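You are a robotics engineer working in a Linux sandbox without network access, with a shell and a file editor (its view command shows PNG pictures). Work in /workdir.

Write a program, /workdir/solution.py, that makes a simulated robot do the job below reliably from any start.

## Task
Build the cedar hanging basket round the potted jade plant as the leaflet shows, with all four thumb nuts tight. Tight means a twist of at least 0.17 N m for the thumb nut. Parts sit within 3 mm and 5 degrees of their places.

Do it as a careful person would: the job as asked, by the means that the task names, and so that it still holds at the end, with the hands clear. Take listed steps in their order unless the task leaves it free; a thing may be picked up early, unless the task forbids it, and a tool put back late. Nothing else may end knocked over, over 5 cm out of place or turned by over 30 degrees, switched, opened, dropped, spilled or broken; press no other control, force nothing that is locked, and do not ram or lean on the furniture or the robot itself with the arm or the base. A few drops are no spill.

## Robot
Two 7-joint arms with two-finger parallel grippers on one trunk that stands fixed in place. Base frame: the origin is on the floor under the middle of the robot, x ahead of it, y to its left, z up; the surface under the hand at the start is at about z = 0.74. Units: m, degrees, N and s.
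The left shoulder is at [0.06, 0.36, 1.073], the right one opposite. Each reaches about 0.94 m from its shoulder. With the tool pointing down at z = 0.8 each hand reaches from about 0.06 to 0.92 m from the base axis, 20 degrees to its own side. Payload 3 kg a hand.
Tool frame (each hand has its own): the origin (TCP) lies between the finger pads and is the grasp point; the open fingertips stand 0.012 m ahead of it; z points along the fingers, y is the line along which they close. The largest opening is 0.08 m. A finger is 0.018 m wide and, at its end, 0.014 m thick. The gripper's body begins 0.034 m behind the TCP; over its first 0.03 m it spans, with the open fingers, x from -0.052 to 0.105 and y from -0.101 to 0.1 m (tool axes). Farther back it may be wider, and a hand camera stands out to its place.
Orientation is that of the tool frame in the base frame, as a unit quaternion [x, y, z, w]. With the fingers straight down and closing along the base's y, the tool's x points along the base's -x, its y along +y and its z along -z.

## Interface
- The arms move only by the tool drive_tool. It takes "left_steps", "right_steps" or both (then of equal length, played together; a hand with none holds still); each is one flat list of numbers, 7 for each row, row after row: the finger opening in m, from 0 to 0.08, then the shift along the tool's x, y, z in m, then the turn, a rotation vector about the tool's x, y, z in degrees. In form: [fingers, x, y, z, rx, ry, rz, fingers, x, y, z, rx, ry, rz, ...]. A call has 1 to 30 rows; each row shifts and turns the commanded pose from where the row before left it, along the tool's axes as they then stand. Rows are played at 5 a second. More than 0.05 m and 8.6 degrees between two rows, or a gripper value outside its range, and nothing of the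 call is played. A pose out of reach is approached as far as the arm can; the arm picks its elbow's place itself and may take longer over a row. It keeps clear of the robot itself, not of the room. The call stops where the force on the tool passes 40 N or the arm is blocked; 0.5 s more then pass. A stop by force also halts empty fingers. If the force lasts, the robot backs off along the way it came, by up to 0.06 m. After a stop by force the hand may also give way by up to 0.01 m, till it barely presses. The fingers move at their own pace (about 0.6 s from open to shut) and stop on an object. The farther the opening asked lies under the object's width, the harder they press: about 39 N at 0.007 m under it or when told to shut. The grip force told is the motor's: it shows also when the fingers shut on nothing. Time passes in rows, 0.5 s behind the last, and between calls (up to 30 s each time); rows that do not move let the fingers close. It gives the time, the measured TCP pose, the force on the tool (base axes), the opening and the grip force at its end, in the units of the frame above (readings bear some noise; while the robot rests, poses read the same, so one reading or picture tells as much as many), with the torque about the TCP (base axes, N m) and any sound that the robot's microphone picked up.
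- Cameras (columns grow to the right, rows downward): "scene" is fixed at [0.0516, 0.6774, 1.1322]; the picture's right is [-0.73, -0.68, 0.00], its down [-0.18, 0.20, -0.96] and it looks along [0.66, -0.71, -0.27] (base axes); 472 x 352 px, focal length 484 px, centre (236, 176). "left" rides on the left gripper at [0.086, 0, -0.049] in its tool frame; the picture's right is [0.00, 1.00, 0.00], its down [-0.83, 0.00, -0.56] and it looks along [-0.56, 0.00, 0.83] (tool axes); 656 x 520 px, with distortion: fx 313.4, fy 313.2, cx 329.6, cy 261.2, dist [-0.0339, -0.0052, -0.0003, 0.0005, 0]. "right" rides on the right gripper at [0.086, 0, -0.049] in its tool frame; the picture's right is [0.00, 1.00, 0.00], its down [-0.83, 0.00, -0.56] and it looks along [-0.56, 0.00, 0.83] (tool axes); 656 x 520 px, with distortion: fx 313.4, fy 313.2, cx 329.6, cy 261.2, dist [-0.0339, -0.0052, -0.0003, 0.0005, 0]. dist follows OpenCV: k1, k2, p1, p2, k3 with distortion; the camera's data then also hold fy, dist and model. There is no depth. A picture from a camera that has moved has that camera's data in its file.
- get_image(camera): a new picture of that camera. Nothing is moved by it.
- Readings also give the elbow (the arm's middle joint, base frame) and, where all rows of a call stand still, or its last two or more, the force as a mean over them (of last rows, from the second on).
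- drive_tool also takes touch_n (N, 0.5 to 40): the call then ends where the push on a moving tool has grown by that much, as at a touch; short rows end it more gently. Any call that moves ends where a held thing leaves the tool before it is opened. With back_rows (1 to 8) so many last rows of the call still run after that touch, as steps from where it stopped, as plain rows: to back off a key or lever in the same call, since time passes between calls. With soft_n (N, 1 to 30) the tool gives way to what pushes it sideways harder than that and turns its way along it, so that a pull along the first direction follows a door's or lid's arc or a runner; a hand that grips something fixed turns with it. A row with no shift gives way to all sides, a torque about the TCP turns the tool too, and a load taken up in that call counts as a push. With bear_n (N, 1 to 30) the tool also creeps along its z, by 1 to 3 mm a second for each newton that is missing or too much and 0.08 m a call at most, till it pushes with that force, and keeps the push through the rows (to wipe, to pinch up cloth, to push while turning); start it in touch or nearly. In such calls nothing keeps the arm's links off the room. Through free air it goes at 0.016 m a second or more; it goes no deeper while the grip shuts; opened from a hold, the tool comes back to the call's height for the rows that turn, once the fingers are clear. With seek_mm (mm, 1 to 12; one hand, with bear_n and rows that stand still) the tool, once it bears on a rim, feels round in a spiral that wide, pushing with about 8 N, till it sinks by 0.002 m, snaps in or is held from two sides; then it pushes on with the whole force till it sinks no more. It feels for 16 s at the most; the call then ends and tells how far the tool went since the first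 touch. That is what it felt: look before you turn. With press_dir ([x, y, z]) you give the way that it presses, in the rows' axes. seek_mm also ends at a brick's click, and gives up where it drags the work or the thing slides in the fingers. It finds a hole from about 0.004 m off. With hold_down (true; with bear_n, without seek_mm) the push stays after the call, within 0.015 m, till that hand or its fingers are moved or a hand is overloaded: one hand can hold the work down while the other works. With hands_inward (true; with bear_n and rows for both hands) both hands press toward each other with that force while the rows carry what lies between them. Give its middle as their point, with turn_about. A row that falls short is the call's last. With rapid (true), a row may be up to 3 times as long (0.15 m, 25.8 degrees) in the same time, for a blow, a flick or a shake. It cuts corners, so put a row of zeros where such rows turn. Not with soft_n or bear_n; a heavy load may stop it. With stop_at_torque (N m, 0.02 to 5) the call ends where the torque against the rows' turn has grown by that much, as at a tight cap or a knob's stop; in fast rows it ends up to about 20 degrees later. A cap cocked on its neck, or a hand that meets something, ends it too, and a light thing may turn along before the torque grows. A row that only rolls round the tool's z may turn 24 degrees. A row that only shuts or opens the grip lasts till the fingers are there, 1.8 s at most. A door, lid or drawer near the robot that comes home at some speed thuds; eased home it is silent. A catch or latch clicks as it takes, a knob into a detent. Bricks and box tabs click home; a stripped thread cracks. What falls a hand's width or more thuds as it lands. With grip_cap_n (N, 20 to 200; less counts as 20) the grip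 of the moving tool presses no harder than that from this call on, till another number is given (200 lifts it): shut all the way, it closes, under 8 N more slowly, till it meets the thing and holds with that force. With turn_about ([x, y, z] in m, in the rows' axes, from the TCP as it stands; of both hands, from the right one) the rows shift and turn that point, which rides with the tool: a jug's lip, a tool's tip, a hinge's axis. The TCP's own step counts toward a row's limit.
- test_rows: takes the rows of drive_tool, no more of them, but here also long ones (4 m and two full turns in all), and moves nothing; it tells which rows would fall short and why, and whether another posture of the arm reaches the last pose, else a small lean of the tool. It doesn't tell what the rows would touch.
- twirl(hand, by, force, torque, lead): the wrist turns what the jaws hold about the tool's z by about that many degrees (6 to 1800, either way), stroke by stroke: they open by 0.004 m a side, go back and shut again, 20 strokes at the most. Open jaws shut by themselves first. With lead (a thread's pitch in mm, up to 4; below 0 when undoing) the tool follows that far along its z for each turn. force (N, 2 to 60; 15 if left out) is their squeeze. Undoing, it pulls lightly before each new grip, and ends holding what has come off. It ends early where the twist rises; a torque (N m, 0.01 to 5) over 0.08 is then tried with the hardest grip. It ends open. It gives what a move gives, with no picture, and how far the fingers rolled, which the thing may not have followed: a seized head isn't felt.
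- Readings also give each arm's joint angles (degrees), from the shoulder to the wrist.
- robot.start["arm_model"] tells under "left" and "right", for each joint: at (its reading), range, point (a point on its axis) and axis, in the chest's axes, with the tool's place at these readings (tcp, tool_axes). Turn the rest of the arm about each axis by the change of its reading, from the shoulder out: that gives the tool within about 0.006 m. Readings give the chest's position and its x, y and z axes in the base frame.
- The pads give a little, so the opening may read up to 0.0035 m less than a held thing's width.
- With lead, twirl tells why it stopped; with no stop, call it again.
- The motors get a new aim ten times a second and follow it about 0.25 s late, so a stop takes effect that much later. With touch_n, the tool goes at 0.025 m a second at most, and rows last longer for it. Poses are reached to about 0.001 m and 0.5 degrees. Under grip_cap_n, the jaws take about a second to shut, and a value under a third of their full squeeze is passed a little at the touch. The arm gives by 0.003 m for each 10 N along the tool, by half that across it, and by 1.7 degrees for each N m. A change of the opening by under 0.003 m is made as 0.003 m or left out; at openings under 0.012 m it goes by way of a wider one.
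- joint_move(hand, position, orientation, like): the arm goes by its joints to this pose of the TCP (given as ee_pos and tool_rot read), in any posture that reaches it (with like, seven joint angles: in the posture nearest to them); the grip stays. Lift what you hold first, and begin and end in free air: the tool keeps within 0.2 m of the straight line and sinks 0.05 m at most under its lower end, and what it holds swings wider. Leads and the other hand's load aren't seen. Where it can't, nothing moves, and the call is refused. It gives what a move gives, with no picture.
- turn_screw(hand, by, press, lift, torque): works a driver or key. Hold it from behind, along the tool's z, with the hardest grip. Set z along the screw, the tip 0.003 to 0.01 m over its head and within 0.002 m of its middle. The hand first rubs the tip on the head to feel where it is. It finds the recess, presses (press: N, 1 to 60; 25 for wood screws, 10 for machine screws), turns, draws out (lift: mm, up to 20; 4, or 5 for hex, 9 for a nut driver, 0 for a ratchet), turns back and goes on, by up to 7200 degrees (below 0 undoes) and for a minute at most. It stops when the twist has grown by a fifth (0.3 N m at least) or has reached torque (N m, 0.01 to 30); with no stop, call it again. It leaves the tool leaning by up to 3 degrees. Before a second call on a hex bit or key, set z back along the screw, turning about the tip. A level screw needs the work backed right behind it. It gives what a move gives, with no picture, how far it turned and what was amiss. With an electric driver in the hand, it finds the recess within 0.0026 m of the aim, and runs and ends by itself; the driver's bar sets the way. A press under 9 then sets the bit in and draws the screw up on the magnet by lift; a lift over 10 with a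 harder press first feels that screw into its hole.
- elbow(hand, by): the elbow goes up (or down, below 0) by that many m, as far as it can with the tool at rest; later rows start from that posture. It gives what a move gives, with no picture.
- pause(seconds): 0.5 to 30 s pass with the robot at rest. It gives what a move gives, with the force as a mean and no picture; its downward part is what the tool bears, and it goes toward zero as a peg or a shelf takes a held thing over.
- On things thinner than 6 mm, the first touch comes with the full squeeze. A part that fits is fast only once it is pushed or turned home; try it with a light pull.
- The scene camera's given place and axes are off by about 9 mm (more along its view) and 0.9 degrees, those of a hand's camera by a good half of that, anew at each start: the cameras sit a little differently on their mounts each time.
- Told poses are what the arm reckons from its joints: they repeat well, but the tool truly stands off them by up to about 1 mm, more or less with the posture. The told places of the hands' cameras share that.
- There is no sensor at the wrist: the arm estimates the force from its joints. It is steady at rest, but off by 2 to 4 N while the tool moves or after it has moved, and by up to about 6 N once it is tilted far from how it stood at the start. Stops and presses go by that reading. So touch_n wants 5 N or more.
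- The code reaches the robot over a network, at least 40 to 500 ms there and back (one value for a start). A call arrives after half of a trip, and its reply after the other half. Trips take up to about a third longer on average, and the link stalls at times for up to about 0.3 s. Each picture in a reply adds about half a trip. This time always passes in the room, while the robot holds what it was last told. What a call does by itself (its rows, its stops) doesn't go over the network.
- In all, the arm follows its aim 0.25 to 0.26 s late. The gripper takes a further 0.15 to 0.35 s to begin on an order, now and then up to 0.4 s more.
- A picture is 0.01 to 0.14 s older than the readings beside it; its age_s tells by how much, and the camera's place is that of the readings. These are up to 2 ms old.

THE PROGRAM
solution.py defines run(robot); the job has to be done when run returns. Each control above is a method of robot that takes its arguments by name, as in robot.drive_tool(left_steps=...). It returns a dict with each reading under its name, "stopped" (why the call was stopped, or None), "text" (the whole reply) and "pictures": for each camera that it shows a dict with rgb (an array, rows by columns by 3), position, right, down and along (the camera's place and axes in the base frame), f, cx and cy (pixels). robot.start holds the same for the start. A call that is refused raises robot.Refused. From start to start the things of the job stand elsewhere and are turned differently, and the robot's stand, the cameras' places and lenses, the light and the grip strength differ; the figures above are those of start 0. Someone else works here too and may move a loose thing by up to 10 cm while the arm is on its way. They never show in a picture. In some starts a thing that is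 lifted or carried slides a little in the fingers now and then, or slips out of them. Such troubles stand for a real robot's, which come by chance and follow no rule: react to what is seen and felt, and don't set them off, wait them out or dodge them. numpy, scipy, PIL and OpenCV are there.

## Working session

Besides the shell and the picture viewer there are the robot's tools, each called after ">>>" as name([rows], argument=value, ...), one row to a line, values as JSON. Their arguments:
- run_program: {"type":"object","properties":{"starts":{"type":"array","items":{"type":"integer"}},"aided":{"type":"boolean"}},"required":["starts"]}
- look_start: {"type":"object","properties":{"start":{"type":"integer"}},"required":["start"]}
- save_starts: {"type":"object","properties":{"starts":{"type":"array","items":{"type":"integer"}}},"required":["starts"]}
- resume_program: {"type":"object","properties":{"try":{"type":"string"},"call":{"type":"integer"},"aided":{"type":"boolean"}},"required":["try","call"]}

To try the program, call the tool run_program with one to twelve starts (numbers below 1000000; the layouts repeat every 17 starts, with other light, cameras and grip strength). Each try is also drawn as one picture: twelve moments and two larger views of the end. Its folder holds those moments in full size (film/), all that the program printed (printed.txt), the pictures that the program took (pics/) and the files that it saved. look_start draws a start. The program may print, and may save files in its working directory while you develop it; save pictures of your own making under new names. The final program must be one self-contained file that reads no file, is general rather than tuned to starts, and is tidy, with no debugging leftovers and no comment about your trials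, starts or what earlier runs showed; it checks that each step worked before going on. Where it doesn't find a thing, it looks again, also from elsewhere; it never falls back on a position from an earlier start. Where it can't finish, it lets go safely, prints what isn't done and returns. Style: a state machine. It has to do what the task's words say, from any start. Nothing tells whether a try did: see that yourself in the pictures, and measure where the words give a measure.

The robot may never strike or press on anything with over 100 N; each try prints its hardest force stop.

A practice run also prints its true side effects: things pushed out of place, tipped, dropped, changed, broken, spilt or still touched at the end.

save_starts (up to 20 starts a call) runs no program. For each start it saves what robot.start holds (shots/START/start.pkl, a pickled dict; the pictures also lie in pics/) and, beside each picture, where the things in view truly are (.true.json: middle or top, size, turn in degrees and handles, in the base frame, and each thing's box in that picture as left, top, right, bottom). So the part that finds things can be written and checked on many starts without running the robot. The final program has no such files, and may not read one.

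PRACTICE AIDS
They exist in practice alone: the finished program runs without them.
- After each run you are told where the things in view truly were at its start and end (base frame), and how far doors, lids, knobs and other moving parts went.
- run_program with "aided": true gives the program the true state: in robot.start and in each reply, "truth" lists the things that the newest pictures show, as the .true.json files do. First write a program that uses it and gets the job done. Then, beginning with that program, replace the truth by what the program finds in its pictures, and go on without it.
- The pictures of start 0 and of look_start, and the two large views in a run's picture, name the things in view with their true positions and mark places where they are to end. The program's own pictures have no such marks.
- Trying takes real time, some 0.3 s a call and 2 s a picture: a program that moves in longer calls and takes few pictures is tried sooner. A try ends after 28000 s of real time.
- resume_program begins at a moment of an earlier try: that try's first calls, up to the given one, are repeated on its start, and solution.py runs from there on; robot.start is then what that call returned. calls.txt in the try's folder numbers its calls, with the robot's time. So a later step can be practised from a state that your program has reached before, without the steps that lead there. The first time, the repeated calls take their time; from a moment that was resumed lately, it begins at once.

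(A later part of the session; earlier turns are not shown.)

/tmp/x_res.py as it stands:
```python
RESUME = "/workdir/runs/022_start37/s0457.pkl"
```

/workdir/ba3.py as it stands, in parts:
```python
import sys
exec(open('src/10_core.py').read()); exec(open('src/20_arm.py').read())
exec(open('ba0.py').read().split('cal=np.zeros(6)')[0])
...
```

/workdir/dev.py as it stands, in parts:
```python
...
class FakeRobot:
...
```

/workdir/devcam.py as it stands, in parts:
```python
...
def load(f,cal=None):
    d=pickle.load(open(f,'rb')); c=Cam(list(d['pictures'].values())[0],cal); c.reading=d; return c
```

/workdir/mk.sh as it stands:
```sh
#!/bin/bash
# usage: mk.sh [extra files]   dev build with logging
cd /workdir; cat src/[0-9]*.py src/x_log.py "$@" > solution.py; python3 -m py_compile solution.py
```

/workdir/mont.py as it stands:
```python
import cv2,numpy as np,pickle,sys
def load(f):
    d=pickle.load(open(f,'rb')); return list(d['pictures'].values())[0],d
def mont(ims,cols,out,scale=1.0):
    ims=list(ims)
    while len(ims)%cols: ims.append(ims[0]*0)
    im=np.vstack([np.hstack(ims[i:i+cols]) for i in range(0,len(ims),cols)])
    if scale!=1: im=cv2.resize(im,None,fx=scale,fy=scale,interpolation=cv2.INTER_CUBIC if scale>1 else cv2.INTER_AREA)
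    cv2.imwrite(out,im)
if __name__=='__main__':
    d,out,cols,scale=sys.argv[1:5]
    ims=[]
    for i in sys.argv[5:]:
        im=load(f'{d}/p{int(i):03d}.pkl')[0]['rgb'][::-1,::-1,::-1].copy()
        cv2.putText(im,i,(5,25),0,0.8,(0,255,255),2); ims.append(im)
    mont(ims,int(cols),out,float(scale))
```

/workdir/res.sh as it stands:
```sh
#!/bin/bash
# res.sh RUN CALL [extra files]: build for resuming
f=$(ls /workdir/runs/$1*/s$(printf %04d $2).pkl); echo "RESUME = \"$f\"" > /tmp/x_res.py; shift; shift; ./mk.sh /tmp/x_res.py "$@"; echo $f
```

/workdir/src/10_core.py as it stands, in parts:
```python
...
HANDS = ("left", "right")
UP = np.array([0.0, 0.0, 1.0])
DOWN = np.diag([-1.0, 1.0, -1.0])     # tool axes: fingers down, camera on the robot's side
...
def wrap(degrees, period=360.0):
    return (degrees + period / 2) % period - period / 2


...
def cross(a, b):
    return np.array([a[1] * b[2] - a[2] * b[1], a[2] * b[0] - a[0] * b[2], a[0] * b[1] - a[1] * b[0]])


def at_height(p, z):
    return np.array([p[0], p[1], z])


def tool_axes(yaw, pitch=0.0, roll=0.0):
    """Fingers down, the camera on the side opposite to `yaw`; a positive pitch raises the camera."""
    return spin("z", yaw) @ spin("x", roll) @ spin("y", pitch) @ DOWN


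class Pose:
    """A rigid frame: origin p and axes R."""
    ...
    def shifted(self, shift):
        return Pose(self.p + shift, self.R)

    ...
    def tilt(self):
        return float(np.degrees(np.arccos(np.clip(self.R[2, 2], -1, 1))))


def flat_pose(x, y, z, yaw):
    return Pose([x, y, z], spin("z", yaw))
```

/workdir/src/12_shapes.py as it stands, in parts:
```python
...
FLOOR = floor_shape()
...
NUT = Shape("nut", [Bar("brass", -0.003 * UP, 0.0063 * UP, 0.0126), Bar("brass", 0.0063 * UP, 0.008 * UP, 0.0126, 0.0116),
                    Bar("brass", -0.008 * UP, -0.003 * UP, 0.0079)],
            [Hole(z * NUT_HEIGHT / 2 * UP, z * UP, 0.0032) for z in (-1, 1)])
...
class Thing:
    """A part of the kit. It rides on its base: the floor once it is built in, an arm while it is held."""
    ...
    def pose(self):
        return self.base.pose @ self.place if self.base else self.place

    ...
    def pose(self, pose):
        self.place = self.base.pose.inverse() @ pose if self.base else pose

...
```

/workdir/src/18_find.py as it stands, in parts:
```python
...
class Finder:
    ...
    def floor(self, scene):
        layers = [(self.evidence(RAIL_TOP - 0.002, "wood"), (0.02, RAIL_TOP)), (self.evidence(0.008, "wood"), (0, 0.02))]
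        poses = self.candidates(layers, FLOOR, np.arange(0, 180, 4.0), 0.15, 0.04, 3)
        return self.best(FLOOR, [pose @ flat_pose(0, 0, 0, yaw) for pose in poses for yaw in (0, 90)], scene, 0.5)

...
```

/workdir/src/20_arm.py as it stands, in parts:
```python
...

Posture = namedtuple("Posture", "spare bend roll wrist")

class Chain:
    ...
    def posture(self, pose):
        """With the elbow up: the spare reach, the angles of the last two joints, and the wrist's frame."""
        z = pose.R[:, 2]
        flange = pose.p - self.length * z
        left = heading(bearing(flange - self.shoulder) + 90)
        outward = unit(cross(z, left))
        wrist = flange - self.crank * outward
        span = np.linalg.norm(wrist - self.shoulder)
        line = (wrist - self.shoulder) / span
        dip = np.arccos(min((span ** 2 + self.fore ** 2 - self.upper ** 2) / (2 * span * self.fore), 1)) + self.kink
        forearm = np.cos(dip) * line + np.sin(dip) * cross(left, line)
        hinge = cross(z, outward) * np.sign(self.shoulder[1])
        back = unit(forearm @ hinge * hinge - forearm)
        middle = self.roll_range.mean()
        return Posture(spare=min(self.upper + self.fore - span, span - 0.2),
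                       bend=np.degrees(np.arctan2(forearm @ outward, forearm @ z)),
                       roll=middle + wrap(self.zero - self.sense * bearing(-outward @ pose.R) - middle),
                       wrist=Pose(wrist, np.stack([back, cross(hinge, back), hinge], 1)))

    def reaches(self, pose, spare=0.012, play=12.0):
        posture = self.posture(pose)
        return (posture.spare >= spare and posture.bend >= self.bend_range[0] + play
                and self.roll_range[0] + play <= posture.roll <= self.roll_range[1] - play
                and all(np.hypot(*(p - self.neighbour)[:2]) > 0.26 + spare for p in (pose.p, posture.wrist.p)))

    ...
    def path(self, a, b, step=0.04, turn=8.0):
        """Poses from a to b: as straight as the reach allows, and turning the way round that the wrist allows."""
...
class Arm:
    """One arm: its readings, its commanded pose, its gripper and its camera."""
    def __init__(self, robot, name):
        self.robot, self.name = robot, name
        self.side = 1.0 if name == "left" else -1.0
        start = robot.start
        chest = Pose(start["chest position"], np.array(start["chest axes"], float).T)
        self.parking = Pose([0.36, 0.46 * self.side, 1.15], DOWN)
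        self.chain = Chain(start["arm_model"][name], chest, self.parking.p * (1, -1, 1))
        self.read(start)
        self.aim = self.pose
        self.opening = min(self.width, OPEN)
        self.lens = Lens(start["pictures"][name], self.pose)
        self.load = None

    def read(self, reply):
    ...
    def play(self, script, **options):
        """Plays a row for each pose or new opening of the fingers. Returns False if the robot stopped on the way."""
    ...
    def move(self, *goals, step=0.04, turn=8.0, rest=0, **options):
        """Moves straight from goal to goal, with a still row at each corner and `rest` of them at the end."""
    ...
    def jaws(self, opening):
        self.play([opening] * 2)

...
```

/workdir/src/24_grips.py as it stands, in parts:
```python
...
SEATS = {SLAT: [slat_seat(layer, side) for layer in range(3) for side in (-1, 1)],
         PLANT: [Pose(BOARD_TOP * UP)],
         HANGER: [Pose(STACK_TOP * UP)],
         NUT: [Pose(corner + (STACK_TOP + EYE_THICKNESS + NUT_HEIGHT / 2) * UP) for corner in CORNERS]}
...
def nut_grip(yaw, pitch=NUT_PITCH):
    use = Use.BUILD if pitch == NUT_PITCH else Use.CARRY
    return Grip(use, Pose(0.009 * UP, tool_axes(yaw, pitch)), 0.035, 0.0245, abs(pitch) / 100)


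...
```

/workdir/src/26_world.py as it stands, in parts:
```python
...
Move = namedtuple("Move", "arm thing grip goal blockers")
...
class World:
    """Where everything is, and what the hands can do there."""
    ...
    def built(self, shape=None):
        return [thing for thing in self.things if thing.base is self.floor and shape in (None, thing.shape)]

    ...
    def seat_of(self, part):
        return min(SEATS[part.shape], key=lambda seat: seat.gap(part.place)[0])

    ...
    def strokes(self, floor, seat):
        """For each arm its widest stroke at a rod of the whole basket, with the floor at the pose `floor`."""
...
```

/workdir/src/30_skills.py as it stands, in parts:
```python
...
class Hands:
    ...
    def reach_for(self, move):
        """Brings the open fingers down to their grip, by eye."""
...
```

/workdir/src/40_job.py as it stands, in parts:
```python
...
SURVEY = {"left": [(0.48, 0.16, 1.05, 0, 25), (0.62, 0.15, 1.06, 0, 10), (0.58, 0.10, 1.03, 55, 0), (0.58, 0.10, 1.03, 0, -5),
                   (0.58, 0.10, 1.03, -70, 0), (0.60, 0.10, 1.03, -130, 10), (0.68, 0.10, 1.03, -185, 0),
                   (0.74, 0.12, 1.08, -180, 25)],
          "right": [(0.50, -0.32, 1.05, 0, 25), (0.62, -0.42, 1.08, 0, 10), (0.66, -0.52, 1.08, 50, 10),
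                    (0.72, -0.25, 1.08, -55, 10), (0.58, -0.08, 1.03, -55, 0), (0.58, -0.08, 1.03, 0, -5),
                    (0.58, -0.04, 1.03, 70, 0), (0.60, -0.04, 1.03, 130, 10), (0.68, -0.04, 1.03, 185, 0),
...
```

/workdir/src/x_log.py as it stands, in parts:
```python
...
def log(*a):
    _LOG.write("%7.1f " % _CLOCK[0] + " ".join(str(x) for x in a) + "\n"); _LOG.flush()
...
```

```bash
cd /workdir; cat > src/x_e4.py <<'E'
NUT_PITCH = -10.0
def EXPERIMENT(job, state):
    world, H, robot = job.world, job.hands, job.robot
    nut = [n for n in world.built(NUT) if n not in world.tight][0]; seat = world.seat_of(nut)
    arm = job.arms[1]; high, low = 157.5 - 180 + 180, 47.5
    high, low = high, low
    s = max(world.strokes(world.floor.pose, seat), key=lambda s: s.width * (s.arm is arm)); high, low = s.high, s.low
    H.reach_for(Move(arm, nut, nut_grip(s.middle - nut.pose.yaw), nut.pose, []))
    axis = at_height(nut.pose.p, world.level + seat.p[2])
    tool = lambda yaw: nut_grip(yaw).pose.shifted(axis)
    def truth():
        r = robot.get_image(camera="right")
        t = min([t for t in r["truth"] if t["name"] == "thumb nut"], key=lambda t: np.linalg.norm(axis - t["centre"]))
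        f = [t for t in r["truth"] if t["name"] == "basket floor"]
        return t["yaw"], t["centre"][2], f and f[0]["yaw"]
    log("X start", truth(), high, low)
    turned = 0
    def back(): arm.play([0.035] + arm.chain.path(arm.aim, tool(high)) + [tool(high), 0.0])
    while turned < 2050:
        back(); w = min(high - low, 2050 - turned); arm.move(tool(high - w), rest=1); turned += w
    log("X turned", turned, truth())
    def probe(tag):
        arm.read(robot.pause(seconds=0.5)); a, ya, w = arm.torque[2], arm.pose.yaw, arm.width
        arm.jaws(0.035); arm.read(robot.pause(seconds=0.5))
        log("X", tag, "Tz %.2f -> %.2f  diff %.2f  spring %.2f w %.4f" % (a, arm.torque[2], a - arm.torque[2], wrap(ya - arm.pose.yaw), w), truth())
    for k in range(2):
        back(); yaw = high
        while yaw - 10 > low:
            arm.jaws(0.0); yaw -= 10; turned += 10; arm.move(tool(yaw), turn=2.5, rest=2); probe("step %d" % turned)
    for pace in (2.5, 2.5, 2.5, 8, 8):
        back(); arm.move(tool(high - 60), turn=pace, rest=2); probe("pace %s" % pace)
    for k in range(3):
        back(); arm.move(tool(high - 60), turn=20, rest=2, rapid=True); probe("rapid")
E
./res.sh 026_start10 336 src/x_e4.py
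```

```text
/workdir/runs/026_start10/s0336.pkl
```

>>> resume_program(try="026_start10", call=336, aided=true)

```text
start 10: the program ran to its end; ended at 1094 s after 226 calls; force stops 0; side effects: none; picture: runs/028_start10/film.png
truly, at the start (base frame, m): basket floor middle [0.704, -0.114, 0.793], turned 168.0 degrees; cedar slat middle [0.546, 0.203, 0.75], turned 91.0 degrees; cedar slat middle [0.446, 0.058, 0.75], turned 114.0 degrees; cedar slat middle [0.672, 0.14, 0.75], turned -93.0 degrees; cedar slat middle [0.732, 0.15, 0.75], turned -93.0 degrees; cedar slat middle [0.78, 0.122, 0.75], turned -90.0 degrees; cedar slat middle [0.826, 0.148, 0.75], turned -86.0 degrees; potted jade plant middle [0.512, -0.374, 0.818], turned 46.0 degrees; basket hanger middle [0.88, -0.435, 0.862], turned -89.0 degrees; thumb nut middle [0.615, 0.132, 0.748], turned 134.0 degrees; thumb nut middle [0.748, -0.304, 0.748], turned -12.0 degrees; thumb nut middle [0.492, -0.068, 0.748], turned 84.0 degrees; thumb nut middle [0.659, -0.287, 0.748], turned -41.0 degrees; young elephant ear middle [0.59, 0.461, 0.872], turned 0.0 degrees; young money tree middle [0.705, 0.46, 0.856], turned 0.0 degrees; nursery pack middle [0.705, 0.47, 0.777], turned -90.0 degrees
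truly, at the end (base frame, m): basket floor middle [0.531, -0.052, 0.793], turned 141.0 degrees; cedar slat middle [0.468, -0.002, 0.802], turned 51.0 degrees; cedar slat middle [0.481, -0.115, 0.782], turned 141.0 degrees; cedar slat middle [0.581, 0.01, 0.782], turned -39.0 degrees; cedar slat middle [0.593, -0.102, 0.802], turned -129.0 degrees; cedar slat middle [0.581, 0.01, 0.822], turned -39.0 degrees; cedar slat middle [0.481, -0.114, 0.822], turned -39.0 degrees; potted jade plant middle [0.531, -0.054, 0.83], turned -39.0 degrees; basket hanger middle [0.532, -0.053, 0.954], turned -39.0 degrees; thumb nut middle [0.615, 0.132, 0.748], turned 134.0 degrees; thumb nut middle [0.748, -0.304, 0.748], turned -12.0 degrees; thumb nut middle [0.543, -0.164, 0.843], turned 49.0 degrees; watering stake middle [0.585, 0.588, 0.808], turned -90.0 degrees; young elephant ear middle [0.59, 0.461, 0.872], turned 0.0 degrees; moss pole middle [0.645, 0.588, 0.857], turned -90.0 degrees; leaflet middle [0.959, -0.048, 0.873], turned -90.0 degrees
```

```bash
cd /workdir; grep " X " runs/028*/log.txt
```

```text
  648.6 X start (87.0, 0.849, 147.0) 157.37788027003882 47.3778802700388
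  822.1 X turned 2050.0 (-166.0, 0.843, 147.0)
  833.7 X step 2060 Tz 0.14 -> 0.10  diff 0.04  spring 0.47 w 0.0243 (-176.0, 0.843, 147.0)
  841.5 X step 2070 Tz 0.27 -> 0.21  diff 0.06  spring 0.00 w 0.0241 (174.0, 0.843, 147.0)
  849.0 X step 2080 Tz 0.17 -> 0.19  diff -0.02  spring 0.00 w 0.0241 (164.0, 0.843, 147.0)
  856.6 X step 2090 Tz 0.22 -> 0.21  diff 0.01  spring 0.00 w 0.0241 (154.0, 0.843, 147.0)
  864.5 X step 2100 Tz 0.27 -> 0.30  diff -0.03  spring 0.00 w 0.0241 (144.0, 0.843, 147.0)
  872.3 X step 2110 Tz 0.11 -> 0.18  diff -0.07  spring 0.00 w 0.0241 (134.0, 0.843, 147.0)
  880.1 X step 2120 Tz 0.19 -> 0.25  diff -0.06  spring 0.00 w 0.0241 (124.0, 0.843, 147.0)
  887.8 X step 2130 Tz 0.25 -> 0.22  diff 0.03  spring 0.00 w 0.0241 (115.0, 0.843, 147.0)
  895.6 X step 2140 Tz 0.26 -> 0.27  diff -0.01  spring 0.00 w 0.0241 (105.0, 0.843, 147.0)
  903.5 X step 2150 Tz 0.29 -> 0.23  diff 0.06  spring 0.00 w 0.0241 (95.0, 0.843, 147.0)
  911.3 X step 2160 Tz 0.31 -> 0.23  diff 0.08  spring 0.00 w 0.0241 (87.0, 0.843, 147.0)
  923.7 X step 2170 Tz 0.27 -> 0.19  diff 0.08  spring 0.01 w 0.0239 (77.0, 0.843, 147.0)
  931.4 X step 2180 Tz 0.30 -> 0.18  diff 0.12  spring 0.00 w 0.0239 (67.0, 0.843, 147.0)
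  939.4 X step 2190 Tz 0.22 -> 0.20  diff 0.02  spring 0.10 w 0.0245 (66.0, 0.843, 147.0)
  946.9 X step 2200 Tz 0.24 -> 0.25  diff -0.01  spring 0.00 w 0.0241 (66.0, 0.843, 147.0)
  954.8 X step 2210 Tz 0.29 -> 0.24  diff 0.05  spring 0.00 w 0.0238 (64.0, 0.843, 147.0)
  962.5 X step 2220 Tz 0.18 -> 0.22  diff -0.04  spring 0.45 w 0.0243 (62.0, 0.843, 147.0)
  970.3 X step 2230 Tz 0.08 -> 0.10  diff -0.02  spring 0.00 w 0.0245 (62.0, 0.843, 147.0)
  978.0 X step 2240 Tz 0.26 -> 0.28  diff -0.02  spring 0.41 w 0.0238 (62.0, 0.843, 147.0)
  985.8 X step 2250 Tz 0.36 -> 0.22  diff 0.14  spring 0.00 w 0.0241 (61.0, 0.843, 147.0)
  993.5 X step 2260 Tz 0.23 -> 0.20  diff 0.03  spring 0.00 w 0.0245 (61.0, 0.843, 147.0)
 1001.5 X step 2270 Tz 0.15 -> 0.29  diff -0.14  spring 0.00 w 0.0238 (61.0, 0.843, 147.0)
 1016.4 X pace 2.5 Tz 0.29 -> 0.24  diff 0.05  spring 0.00 w 0.0241 (60.0, 0.843, 147.0)
 1030.5 X pace 2.5 Tz 0.38 -> 0.27  diff 0.11  spring 0.08 w 0.0241 (59.0, 0.843, 147.0)
 1044.3 X pace 2.5 Tz 0.36 -> 0.24  diff 0.12  spring 0.25 w 0.0239 (57.0, 0.843, 147.0)
 1054.8 X pace 8 Tz 0.33 -> 0.24  diff 0.09  spring 0.00 w 0.0239 (56.0, 0.843, 146.0)
 1064.9 X pace 8 Tz 0.43 -> 0.34  diff 0.09  spring 0.00 w 0.0239 (56.0, 0.843, 146.0)
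 1074.5 X rapid Tz 0.31 -> 0.33  diff -0.02  spring 0.00 w 0.0238 (53.0, 0.843, 144.0)
 1084.2 X rapid Tz 0.26 -> 0.29  diff -0.03  spring 0.00 w 0.0238 (51.0, 0.843, 143.0)
 1093.8 X rapid Tz 0.12 -> 0.23  diff -0.11  spring 0.00 w 0.0239 (49.0, 0.843, 141.0)
```

```bash
cd /workdir; python3 - <<'E'
import re,numpy as np,glob
for f in sorted(glob.glob('/workdir/runs/026*/log.txt')):
    L=open(f).read().split('\n'); i=0
    for i,l in enumerate(L):
        if 'TIGHTEN' in l:
            rows=[]
            for m in L[i+1:]:
                if 'STATE' in m: break
                r=re.search(r'yaw (\S+) tilt.*Tz (\S+) w (\S+) g(\d+)',m)
                if r and int(r.group(4))>10: rows.append((float(r.group(1)),float(r.group(2)),'STOP' in m,int(r.group(4))))
            un=[];out=[];T=0
            for a,b in zip(rows[::2],rows[1::2]):
                un.append(a[1]); lim=(0.36 if T<2340 else .22)+np.median(un)-a[1]; T+=(a[0]-b[0])%360
                out.append((lim,b[2],T))
            print(f[14:25],'g',rows[0][3],'sd %.3f'%np.std(un),'min free limit %.2f'%min(o[0] for o in out if o[2]<2100),' '.join('%d:%.2f%s'%(o[2],o[0],'S' if o[1] else '') for o in out if o[2]>2050 or o[1]))
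E
```

```text
026_start0/ g 39 sd 0.093 min free limit 0.26 2085:0.46 2129:0.36 2170:0.17S 2181:0.29S 2203:0.33S
026_start10 g 21 sd 0.077 min free limit 0.19 2091:0.19 2136:0.41 2146:0.29S 2158:0.49S 2199:0.33S
026_start10 g 21 sd 0.084 min free limit 0.26 2087:0.40 2132:0.45 2176:0.40 2195:0.31S 2240:0.42 2285:0.15 2288:0.26S 2289:0.21S 2291:0.32S
026_start11 g 40 sd 0.116 min free limit 0.20 2092:0.36 2136:0.32 2181:0.27 2225:0.31 2270:0.61 2286:0.38S 2303:0.42S 2319:0.50S
026_start11 g 40 sd 0.073 min free limit 0.18 2086:0.31 2131:0.34 2175:0.28S 2201:0.43S 2203:0.41S
026_start11 g 40 sd 0.091 min free limit 0.11 100:0.36S 2066:0.31 2111:0.47 2156:0.43 2181:0.25S 2188:0.45S 2189:0.26S
```

```bash
cd /workdir; python3 - <<'E'
p='src/20_arm.py'; s=open(p).read()
s=s.replace('''Posture = namedtuple("Posture", "spare bend roll wrist")''','''Posture = namedtuple("Posture", "spare elbow bend roll wrist")
ELBOW_BACK = 0.05                     # the elbows stay out of the space behind the robot, which no camera shows''')
s=s.replace('''"""With the elbow up: the spare reach, the angles of the last two joints, and the wrist's frame."""''','''"""With the elbow up: spare reach, how far ahead the elbow is, the last two joints' angles, the wrist's frame."""''')
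s=s.replace('''        dip = np.arccos(min((span ** 2 + self.fore ** 2 - self.upper ** 2) / (2 * span * self.fore), 1)) + self.kink
        forearm = np.cos(dip) * line + np.sin(dip) * cross(left, line)
''','''        dip = np.arccos(min((span ** 2 + self.fore ** 2 - self.upper ** 2) / (2 * span * self.fore), 1))
        from_elbow, forearm = (np.cos(angle) * line + np.sin(angle) * cross(left, line) for angle in (dip, dip + self.kink))
''')
s=s.replace('''span - 0.2),
''','''span - 0.2),
                       elbow=(wrist - self.fore * from_elbow - self.shoulder) @ cross(left, UP),
''')
s=s.replace('''        return (posture.spare >= spare and posture.bend >= self.bend_range[0] + play
''','''        return (min(posture.spare, posture.elbow + ELBOW_BACK) >= spare and posture.bend >= self.bend_range[0] + play
''')
s=s.replace("self.parking = Pose([0.36, 0.46 * self.side, 1.15], DOWN)","self.parking = Pose([0.54, 0.5 * self.side, 1.14], DOWN)")
open(p,'w').write(s)
E
cat > t_site3.py <<'E'
import dev
from dev import *
R=FakeRobot(0); arms=[Arm(R,h) for h in HANDS]
for a in arms: print(a.chain.posture(a.pose).elbow, (a.elbow-a.chain.shoulder), a.chain.posture(a.parking).elbow, [round(a.chain.posture(Pose([x,y,z],tool_axes(yw,p))).elbow,2) for x,y,z,yw,p in SURVEY[a.name]],[a.chain.reaches(Pose([x,y,z],tool_axes(yw,p))) for x,y,z,yw,p in SURVEY[a.name]])
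W=World(arms,0.74,[Thing(FLOOR,flat_pose(.5,0,.74,0))],None,np.empty((0,3)))
for x,y,yaw in ((.52,-.04,-3),(.56,0,0),(.56,-.08,-7),(.60,-.04,-3),(.62,-.04,-3),(.60,-.12,-8)):
    f=flat_pose(x,y,.74,yaw); print(x,y,yaw)
    for pitch in (-10,-15,-20,-24,-28,-32):
        dev.NUT_PITCH=pitch
        print("   ",pitch," | ".join(" ".join("%3d"%s.width for s in W.strokes(f,seat)) for seat in SEATS[NUT]))
E
python3 t_site3.py
```

```text
0.04412313726830331 [ 0.0429 -0.0119  0.3238] 0.022742938530959118 [np.float64(0.09), np.float64(0.16), np.float64(0.13), np.float64(0.11), np.float64(0.13), np.float64(0.14), np.float64(0.2), np.float64(0.18)] [True, True, True, True, True, True, True, True]
0.0029274087125056307 [-0.001  0.012  0.326] 0.022426500322044015 [np.float64(0.07), np.float64(0.13), np.float64(0.16), np.float64(0.21), np.float64(0.13), np.float64(0.12), np.float64(0.15), np.float64(0.16), np.float64(0.22), np.float64(0.15)] [True, True, True, True, True, True, True, True, True, True]
0.52 -0.04 -3
    -10   0   0 | 120  70 |  70 120 |   0   0
    -15  30  30 | 125  75 |  75 125 |  30  20
    -20  65  45 | 125  70 |  75 125 |  10  60
    -24  85  50 | 130  70 |  70 130 |   0  85
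    -28  90   5 | 130  70 |  70  60 |   0  90
    -32 100   0 |  49  65 |  70  35 |   0 105
0.56 0 0
    -10   0   0 | 120  75 |  75 120 |   0   0
    -15  10  30 | 125  80 |  80 125 |  30  10
    -20  60   0 | 125  75 |  75 125 |   0  60
    -24  80   0 | 130  75 |  75 130 |   0  80
    -28  90   0 | 130  70 |  70 130 |   0  90
    -32  95   0 |  55  70 |  70  55 |   0  95
0.56 -0.08 -7
    -10   0   0 | 120  75 |  75 120 |   0   0
    -15  10  30 | 125  75 |  80 125 |   0  10
    -20  60  50 | 125  75 |  80 125 |   0  60
    -24  80  50 | 130  70 |  75 130 |   0  80
    -28  90   0 | 130  70 |  75 130 |   0  90
    -32  90   0 | 130  70 |  75  40 |   0 100
0.6 -0.04 -3
    -10   0   0 | 120  75 |  80 120 |   0   0
    -15  10   5 | 125  80 |  80 125 |   0   0
    -20  60   0 | 125  80 |  80 125 |   0  60
    -24  80   0 | 130  75 |  80 130 |   0  80
    -28  85   0 | 130  75 |  75 130 |   0  85
    -32  85   0 | 130  75 |  75  59 |   0  95
0.62 -0.04 -3
    -10   0   0 | 120  80 |  80 120 |   0   0
    -15   0   0 | 125  80 |  85 125 |   0   0
    -20  60   0 | 125  80 |  80 125 |   0  55
    -24  80   0 | 130  80 |  80 130 |   0  80
    -28  80   0 | 130  75 |  80 130 |   0  85
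    -32  70   0 | 130  75 |  75 130 |   0  90
0.6 -0.12 -8
    -10   0   0 | 120  80 |  80 120 |   0   0
    -15  10  20 | 125  80 |  80 125 |   0   0
    -20  60  55 | 125  80 |  80 125 |   0  50
    -24  65  20 | 130  75 |  80 130 |   0  75
    -28  60   0 | 130  75 |  75 130 |   0  85
    -32  55   0 | 130  75 |  75  50 |   0 100
```

```bash
cd /workdir; ls runs/011* runs/012_start0 | head -70 | tr '\n' ' '; python3 - <<'E'
from dev import *
for d in glob.glob('runs/011*')+['runs/012_start0']:
    for f in sorted(glob.glob(d+'/v*.pkl')):
        t=pickle.load(open(f,'rb'))['truth'] or []
        odd=[(x['name'],x['centre'],x['yaw'],x['tilt'],x['foot_top_z'],x['size']) for x in t if x['tilt']>3 and x['centre'][2]<.76]
        if odd: print(f,odd)
E
```

```text
runs/011_start0: calls.txt film film.png log.txt pics printed.txt solution.py v001.pkl v002.pkl v003.pkl v004.pkl v005.pkl v006.pkl v007.pkl v008.pkl v009.pkl  runs/012_start0: calls.txt film film.png log.txt pics printed.txt solution.py v001.pkl v002.pkl v003.pkl v004.pkl v005.pkl runs/011_start0/v001.pkl [('thumb nut', [0.524, -0.184, 0.753], 116.0, 67, [0.735, 0.772], [0.025, 0.025, 0.016])]
runs/011_start0/v002.pkl [('thumb nut', [0.524, -0.184, 0.753], 116.0, 67, [0.735, 0.772], [0.025, 0.025, 0.016])]
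runs/011_start0/v003.pkl [('thumb nut', [0.524, -0.184, 0.753], 116.0, 67, [0.735, 0.772], [0.025, 0.025, 0.016])]
runs/011_start0/v004.pkl [('thumb nut', [0.524, -0.184, 0.753], 116.0, 67, [0.735, 0.772], [0.025, 0.025, 0.016])]
runs/011_start0/v005.pkl [('thumb nut', [0.524, -0.184, 0.753], 116.0, 67, [0.735, 0.772], [0.025, 0.025, 0.016])]
runs/011_start0/v006.pkl [('thumb nut', [0.524, -0.184, 0.753], 116.0, 67, [0.735, 0.772], [0.025, 0.025, 0.016])]
runs/011_start0/v007.pkl [('thumb nut', [0.524, -0.184, 0.753], 116.0, 67, [0.735, 0.772], [0.025, 0.025, 0.016])]
runs/011_start0/v008.pkl [('thumb nut', [0.524, -0.184, 0.753], 116.0, 67, [0.735, 0.772], [0.025, 0.025, 0.016])]
runs/011_start0/v009.pkl [('thumb nut', [0.524, -0.184, 0.753], 116.0, 67, [0.735, 0.772], [0.025, 0.025, 0.016])]
runs/012_start0/v003.pkl [('cedar slat', [0.504, 0.089, 0.75], -71.0, 90, [0.74, 0.76], [0.2, 0.02, 0.02])]
runs/012_start0/v005.pkl [('cedar slat', [0.502, 0.184, 0.75], -72.0, 90, [0.74, 0.76], [0.2, 0.02, 0.02])]
```

```bash
cd /workdir; ls; wc -l src/*.py; cat mk.sh res.sh lg.sh; cat src/10_core.py src/12_shapes.py
```

```text
__pycache__
ba0.py
ba1.py
ba2.py
ba3.py
cal0.npy
cals.pkl
cals2.pkl
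col.py
dev.py
devcam.py
fk.py
lg.sh
lib0.py
m1.py
m2.py
m3.py
mk.sh
mont.py
montage.py
ov.py
pics
res.sh
runs
shots
solution.py
src
start0
t_cal.py
t_dbg.py
t_dbg2.py
t_dims.py
t_dims2.py
t_dims3.py
t_find.py
t_fl.py
t_fore.py
t_hand.py
t_nut.py
t_pl.py
t_plan.py
t_pot.py
t_rod.py
t_share.py
t_site.py
t_site2.py
t_site3.py
t_wall.py
v
   108 src/10_core.py
   227 src/12_shapes.py
   131 src/15_view.py
   105 src/16_fit.py
   109 src/17_calib.py
   174 src/18_find.py
   157 src/20_arm.py
    79 src/22_room.py
    82 src/24_grips.py
   356 src/26_world.py
   318 src/30_skills.py
   161 src/40_job.py
    28 src/x_arm0.py
    15 src/x_e1.py
    50 src/x_e2.py
    13 src/x_e3.py
    33 src/x_e4.py
    33 src/x_exp.py
   111 src/x_log.py
     1 src/x_opt.py
    10 src/x_util.py
  2301 total
#!/bin/bash
# usage: mk.sh [extra files]   dev build with logging
cd /workdir; cat src/[0-9]*.py src/x_log.py "$@" > solution.py; python3 -m py_compile solution.py
#!/bin/bash
# res.sh RUN CALL [extra files]: build for resuming
f=$(ls /workdir/runs/$1*/s$(printf %04d $2).pkl); echo "RESUME = \"$f\"" > /tmp/x_res.py; shift; shift; ./mk.sh /tmp/x_res.py "$@"; echo $f
#!/bin/bash
# lg.sh RUN [from-time to-time] [-v]: condensed log
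d=$(ls -d runs/$1* | head -1); a=${2:-0}; b=${3:-99999}
if [ "$4" == "-v" ]; then awk -v a=$a -v b=$b '$1>=a && $1<=b' $d/log.txt | cut -c1-210; 
elif [ "$4" == "-f" ]; then awk -v a=$a -v b=$b '$1>=a && $1<=b' $d/log.txt | awk '!($2=="." && $0 !~ /STOP/) && $2!="look"' | sed 's/  */ /g' | cut -c1-210;
else awk -v a=$a -v b=$b '$1>=a && $1<=b' $d/log.txt | grep -E "TROUBLE|PERFORM|BUILD_IN|START_NUT|TIGHTEN|STOP|END|STATE (survey|recover|check)|-> line" | sed 's/  */ /g' | cut -c1-230; fi
from collections import namedtuple
from enum import Enum
from itertools import product

import cv2
import numpy as np
from scipy import ndimage
from scipy.optimize import least_squares
from scipy.spatial.transform import Rotation

HANDS = ("left", "right")
UP = np.array([0.0, 0.0, 1.0])
DOWN = np.diag([-1.0, 1.0, -1.0])     # tool axes: fingers down, camera on the robot's side
OPEN = 0.08


# ---------------------------------------------------------------- poses

def spin(axis, degrees):
    """Rotation matrix about the x, y or z axis."""
    c, s = np.cos(np.radians(degrees)), np.sin(np.radians(degrees))
    i, j = {"x": (1, 2), "y": (2, 0), "z": (0, 1)}[axis]
    R = np.eye(3)
    R[i, i], R[i, j], R[j, i], R[j, j] = c, -s, s, c
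    return R


def rotation(vector):
    return cv2.Rodrigues(np.asarray(vector, float).reshape(3, 1))[0]


def rotvec(R):
    return Rotation.from_matrix(R).as_rotvec()


def wrap(degrees, period=360.0):
    return (degrees + period / 2) % period - period / 2


def bearing(v):
    return float(np.degrees(np.arctan2(v[1], v[0])))


def heading(degrees):
    return spin("z", degrees)[:, 0]


def unit(v):
    return v / np.maximum(np.linalg.norm(v, axis=-1, keepdims=True), 1e-12)


def cross(a, b):
    return np.array([a[1] * b[2] - a[2] * b[1], a[2] * b[0] - a[0] * b[2], a[0] * b[1] - a[1] * b[0]])


def at_height(p, z):
    return np.array([p[0], p[1], z])


def tool_axes(yaw, pitch=0.0, roll=0.0):
    """Fingers down, the camera on the side opposite to `yaw`; a positive pitch raises the camera."""
    return spin("z", yaw) @ spin("x", roll) @ spin("y", pitch) @ DOWN


class Pose:
    """A rigid frame: origin p and axes R."""

    def __init__(self, p, R=None):
        self.p = np.array(p, float)
        self.R = np.eye(3) if R is None else np.array(R, float)

    def __matmul__(self, other):
        return Pose(self.p + self.R @ other.p, self.R @ other.R)

    def __call__(self, points):
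        return np.asarray(points) @ self.R.T + self.p

    def inverse(self):
        return Pose(-self.R.T @ self.p, self.R.T)

    def shifted(self, shift):
        return Pose(self.p + shift, self.R)

    def raised(self, dz):
        return self.shifted(dz * UP)

    def nudged(self, twist):
        """Shifted and turned about its own origin, both along the outer axes."""
        return Pose(self.p + twist[:3], rotation(twist[3:]) @ self.R)

    def twist_to(self, other):
        return np.r_[other.p - self.p, rotvec(other.R @ self.R.T)]

    def gap(self, other):
        twist = self.twist_to(other)
        return np.linalg.norm(twist[:3]), np.degrees(np.linalg.norm(twist[3:]))

    @property
    def yaw(self):
        return bearing(self.R[:, 0])

    @property
    def tilt(self):
        return float(np.degrees(np.arccos(np.clip(self.R[2, 2], -1, 1))))


def flat_pose(x, y, z, yaw):
    return Pose([x, y, z], spin("z", yaw))


# ---------------------------------------------------------------- the things of the job

SLAT_SIDE = 0.02
ROD_OFFSET = 0.08                     # the rods stand at plus or minus this, both ways, from the floor's middle
ROD_TOP = 0.107
BOARD_TOP = 0.012
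RAIL_TOP = 0.032
STACK_TOP = RAIL_TOP + 3 * SLAT_SIDE
EYE_THICKNESS = 0.003
NUT_HEIGHT = 0.016
CORNERS = ROD_OFFSET * np.array([[1.0, 1, 0], [-1, 1, 0], [-1, -1, 0], [1, -1, 0]])

# For each material: the map in which it stands out, and by how much at least (grey levels; below 0 if darker).
CONTRASTS = {"wood": ("warm", 14), "brass": ("gold", 18), "pot": ("lush", 6), "steel": ("blue", 22),
             "iron": ("red", -10), "hole": ("red", -22), "soil": ("lush", -6)}


def box_surface(low, high, spacing=0.005):
    lines = [np.linspace(a, b, max(2, int(np.ceil((b - a) / spacing)) + 1)) for a, b in zip(low, high)]
    points = np.stack(np.meshgrid(*lines, indexing="ij"), -1).reshape(-1, 3)
    return points[((points == np.array(low)) | (points == np.array(high))).any(1)]


def circle(axis, count):
    """Unit vectors all round an axis."""
    first = unit(np.cross(axis, np.eye(3)[np.argmin(np.abs(axis))]))
    angles = np.linspace(0, 2 * np.pi, count, endpoint=False)[:, None]
    return np.cos(angles) * first + np.sin(angles) * np.cross(axis, first)


def middles(length, spacing):
    count = max(2, int(round(length / spacing)))
    return (np.arange(count)[:, None] + 0.5) / count


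class Block:
    """A box along the axes of its thing."""

    def __init__(self, material, middle, size):
        self.material, self.middle, self.half = material, np.array(middle, float), np.array(size, float) / 2
        points, along, faces = [], [], []
        for i, a, b in np.ndindex(3, 2, 2):
            normals = np.eye(3)[[(i + 1) % 3, (i + 2) % 3]] * [[2 * a - 1], [2 * b - 1]]
            steps = (2 * middles(2 * self.half[i], 0.007) - 1) * np.eye(3)[i]
            points.append(self.middle + (normals.sum(0) + steps) * self.half)
            along += [np.eye(3)[i]] * len(steps)
            faces += [normals] * len(steps)
        self.points, self.along, self.faces = np.vstack(points), np.array(along), np.array(faces)

    def surface(self):
        return box_surface(self.middle - self.half, self.middle + self.half, 0.007)

    def outline(self, eye):
        """Points on the outline as seen from `eye`, the way it runs there, and the way outward."""
        facing = np.einsum("nfi,ni->nf", self.faces, eye - self.points) > 0
        edge = facing[:, 0] != facing[:, 1]
        return self.points[edge], self.along[edge], self.faces[edge].sum(1)

    def depth(self, eye, rays):
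        ends = (self.middle - eye + self.half * [[[-1]], [[1]]]) / rays
        enter, leave = ends.min(0).max(1), ends.max(0).min(1)
        return np.where((enter < leave) & (enter > 0), enter, np.inf)


class Bar:
    """A cylinder or cone from a to b."""

    def __init__(self, material, a, b, radius, end_radius=None):
        self.material, self.a, self.b, self.radius = material, np.array(a, float), np.array(b, float), radius
        self.length = np.linalg.norm(self.b - self.a)
        self.axis = (self.b - self.a) / self.length
        self.flare = 0.0 if end_radius is None else (end_radius - radius) / self.length
        self.round = circle(self.axis, int(np.clip(radius / 0.0005, 8, 48)))

    def skin(self, along, outward):
        return self.a + along * self.axis + (self.radius + self.flare * along) * outward

    def surface(self):
        along = np.linspace(0, self.length, int(self.length / 0.007) + 2)
        lids = [self.a + end * self.axis + share * (self.radius + self.flare * end) * self.round[::3]
                for end in (0, self.length) for share in np.arange(0, self.radius - 0.004, 0.008) / self.radius]
        return np.vstack([self.skin(s, self.round) for s in along] + lids)

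    def outline(self, eye):
        height = (eye - self.a) @ self.axis
        across = eye - self.a - height * self.axis
        limit = self.radius + self.flare * height
        parts = [(np.empty((0, 3)),) * 3]
        if abs(limit) < np.linalg.norm(across):
            cosine = limit / np.linalg.norm(across)
            along = middles(self.length, min(0.007, self.length / 5)) * self.length
            for sine in np.sqrt(1 - cosine ** 2) * np.array([-1, 1]):
                outward = cosine * unit(across) + sine * np.cross(self.axis, unit(across)) + 0 * along
                parts.append((self.skin(along, outward), self.axis + self.flare * outward, outward))
        if self.radius > 0.0025:
            for end, way in ((0.0, -1), (self.length, 1)):
                outward = self.round[(self.round @ across > limit) != (way * (height - end) > 0)]
                parts.append((self.skin(end, outward), np.cross(self.axis, outward), outward + way * self.axis))
        return [np.vstack(column) for column in zip(*parts)]

    def depth(self, eye, rays):
        offset = eye - self.a
        start, rate = offset @ self.axis, rays @ self.axis + 1e-12
        near, far = np.sort((np.array([[0], [self.length]]) - start) / rate, 0)
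        radius = self.radius + self.flare * start
        a = 1 - rate ** 2 * (1 + self.flare ** 2)
        b = rays @ offset - rate * (start + self.flare * radius)
        c = offset @ offset - start ** 2 - radius ** 2
        best = np.full(len(rays), np.inf)
        entry = (-b - np.sqrt(np.maximum(b * b - a * c, 0))) / np.where(np.abs(a) < 1e-9, 1e-9, a) + 1e-5
        for t in (np.clip(entry, near, far), near):
            best = np.where((a * t * t + 2 * b * t + c < 0) & (t > 0), t, best)
        return best


class Hole:
    """The mouth of a bore in a flat face."""
    material = "hole"

    def __init__(self, middle, normal, radius):
        self.middle, self.normal, self.radius = np.array(middle, float), np.array(normal, float), radius
        self.round = circle(self.normal, 16)

    def shown(self, eye):
        return np.full(len(self.round), unit(eye - self.middle) @ self.normal > 0.2)

    def outline(self, eye):
        outward = self.round[self.shown(eye)]
        return self.middle + self.radius * outward, np.cross(self.normal, outward), outward


class Brim(Hole):
    """The inner edge of the pot's rim; its near part stands out against the soil."""
    material = "soil"

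    def __init__(self, middle, radius):
        super().__init__(middle, UP, radius)
        self.round = circle(UP, 72)

    def shown(self, eye):
        return self.round @ unit(at_height(eye, 0)) > 0.85


def hoop(material, middle, axis, radius, thickness, count):
    points = np.array(middle) + radius * circle(np.array(axis, float), count)
    return [Bar(material, a, b, thickness / 2) for a, b in zip(points, np.roll(points, 1, 0))]


class Shape:
    """The form of a kind of thing, in its own frame."""

    def __init__(self, name, solids, holes=()):
        self.name, self.solids = name, solids
        self.marks = [part for part in solids if part.material in CONTRASTS] + list(holes)
        self.cloud = np.vstack([part.surface() for part in solids])
        self.low, self.high = self.cloud.min(0), self.cloud.max(0)
        self.middle = (self.low + self.high) / 2
        self.radius = np.linalg.norm(self.cloud - self.middle, axis=1).max()
        self.tall = self.high[2] - self.low[2] > 0.05


def floor_shape():
    solids = [Block(material, (0, y, (low + high) / 2), (0.199, 0.024, high - low)) for y in np.linspace(-0.08, 0.08, 6)
              for material, low, high in (("shade", 0, BOARD_TOP - 0.0005), ("wood", BOARD_TOP - 0.0005, BOARD_TOP))]
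    solids += [Block("wood", (x, 0, RAIL_TOP - SLAT_SIDE / 2), (SLAT_SIDE, 0.2, SLAT_SIDE)) for x in (-0.08, 0.08)]
    solids += hoop("ring", (0, 0, BOARD_TOP + 0.004), UP, 0.045, 0.008, 10)
    for corner in CORNERS:
        solids += [Bar("shank", corner + RAIL_TOP * UP, corner + 0.093 * UP, 0.003),
                   Bar("steel", corner + 0.093 * UP, corner + 0.102 * UP, 0.0031),
                   Bar("steel", corner + 0.102 * UP, corner + ROD_TOP * UP, 0.0031, 0.0022)]
    return Shape("floor", solids)


def hanger_shape():
    solids = [Bar("wood", 0.172 * UP, 0.208 * UP, 0.013)] + hoop("loop", 0.2245 * UP, (0, 1, 0), 0.0165, 0.004, 10)
    for corner in CORNERS:
        bends = [r * unit(corner) + z * UP for r, z in ((0.102, 0.003), (0.075, 0.003), (0.066, 0.05), (0.007, 0.172))]
        solids += [Bar("iron", corner, corner + EYE_THICKNESS * UP, 0.0105), Bar("tab", bends[0], bends[1], 0.003)]
        solids += [Bar("iron", a, b, 0.0018) for a, b in zip(bends[1:], bends[2:])]
    return Shape("hanger", solids)


FLOOR = floor_shape()
HANGER = hanger_shape()
SLAT = Shape("slat", [Block("wood", (0, 0, 0), (0.2, SLAT_SIDE, SLAT_SIDE))],
             [Hole((x, 0, z * SLAT_SIDE / 2), z * UP, 0.00375) for x in (-ROD_OFFSET, ROD_OFFSET) for z in (-1, 1)])
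NUT = Shape("nut", [Bar("brass", -0.003 * UP, 0.0063 * UP, 0.0126), Bar("brass", 0.0063 * UP, 0.008 * UP, 0.0126, 0.0116),
                    Bar("brass", -0.008 * UP, -0.003 * UP, 0.0079)],
            [Hole(z * NUT_HEIGHT / 2 * UP, z * UP, 0.0032) for z in (-1, 1)])
PLANT = Shape("plant", [Bar("tub", 0 * UP, 0.0857 * UP, 0.0355, 0.046), Bar("pot", 0.0857 * UP, 0.0915 * UP, 0.0497),
                        Bar("trunk", 0.092 * UP, 0.14 * UP, 0.008)]
              + [Block("leaves", (0, y, 0.125), (0.036, 0.032, 0.062)) for y in (-0.028, 0.028)], [Brim(0.0915 * UP, 0.0466)])
KIT = {FLOOR: 1, SLAT: 6, PLANT: 1, HANGER: 1, NUT: 4}


class Thing:
    """A part of the kit. It rides on its base: the floor once it is built in, an arm while it is held."""

    def __init__(self, shape, pose, base=None):
        self.shape, self.base = shape, base
        self.pose = pose

    @property
    def pose(self):
        return self.base.pose @ self.place if self.base else self.place

    @pose.setter
    def pose(self, pose):
        self.place = self.base.pose.inverse() @ pose if self.base else pose

    def rest_on(self, base):
        pose, self.base = self.pose, base
        self.pose = pose

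    @property
    def loose(self):
        return self.base is None and self.shape is not FLOOR

    @property
    def middle(self):
        return self.pose(self.shape.middle)

    @property
    def cloud(self):
        return self.pose(self.shape.cloud)
```

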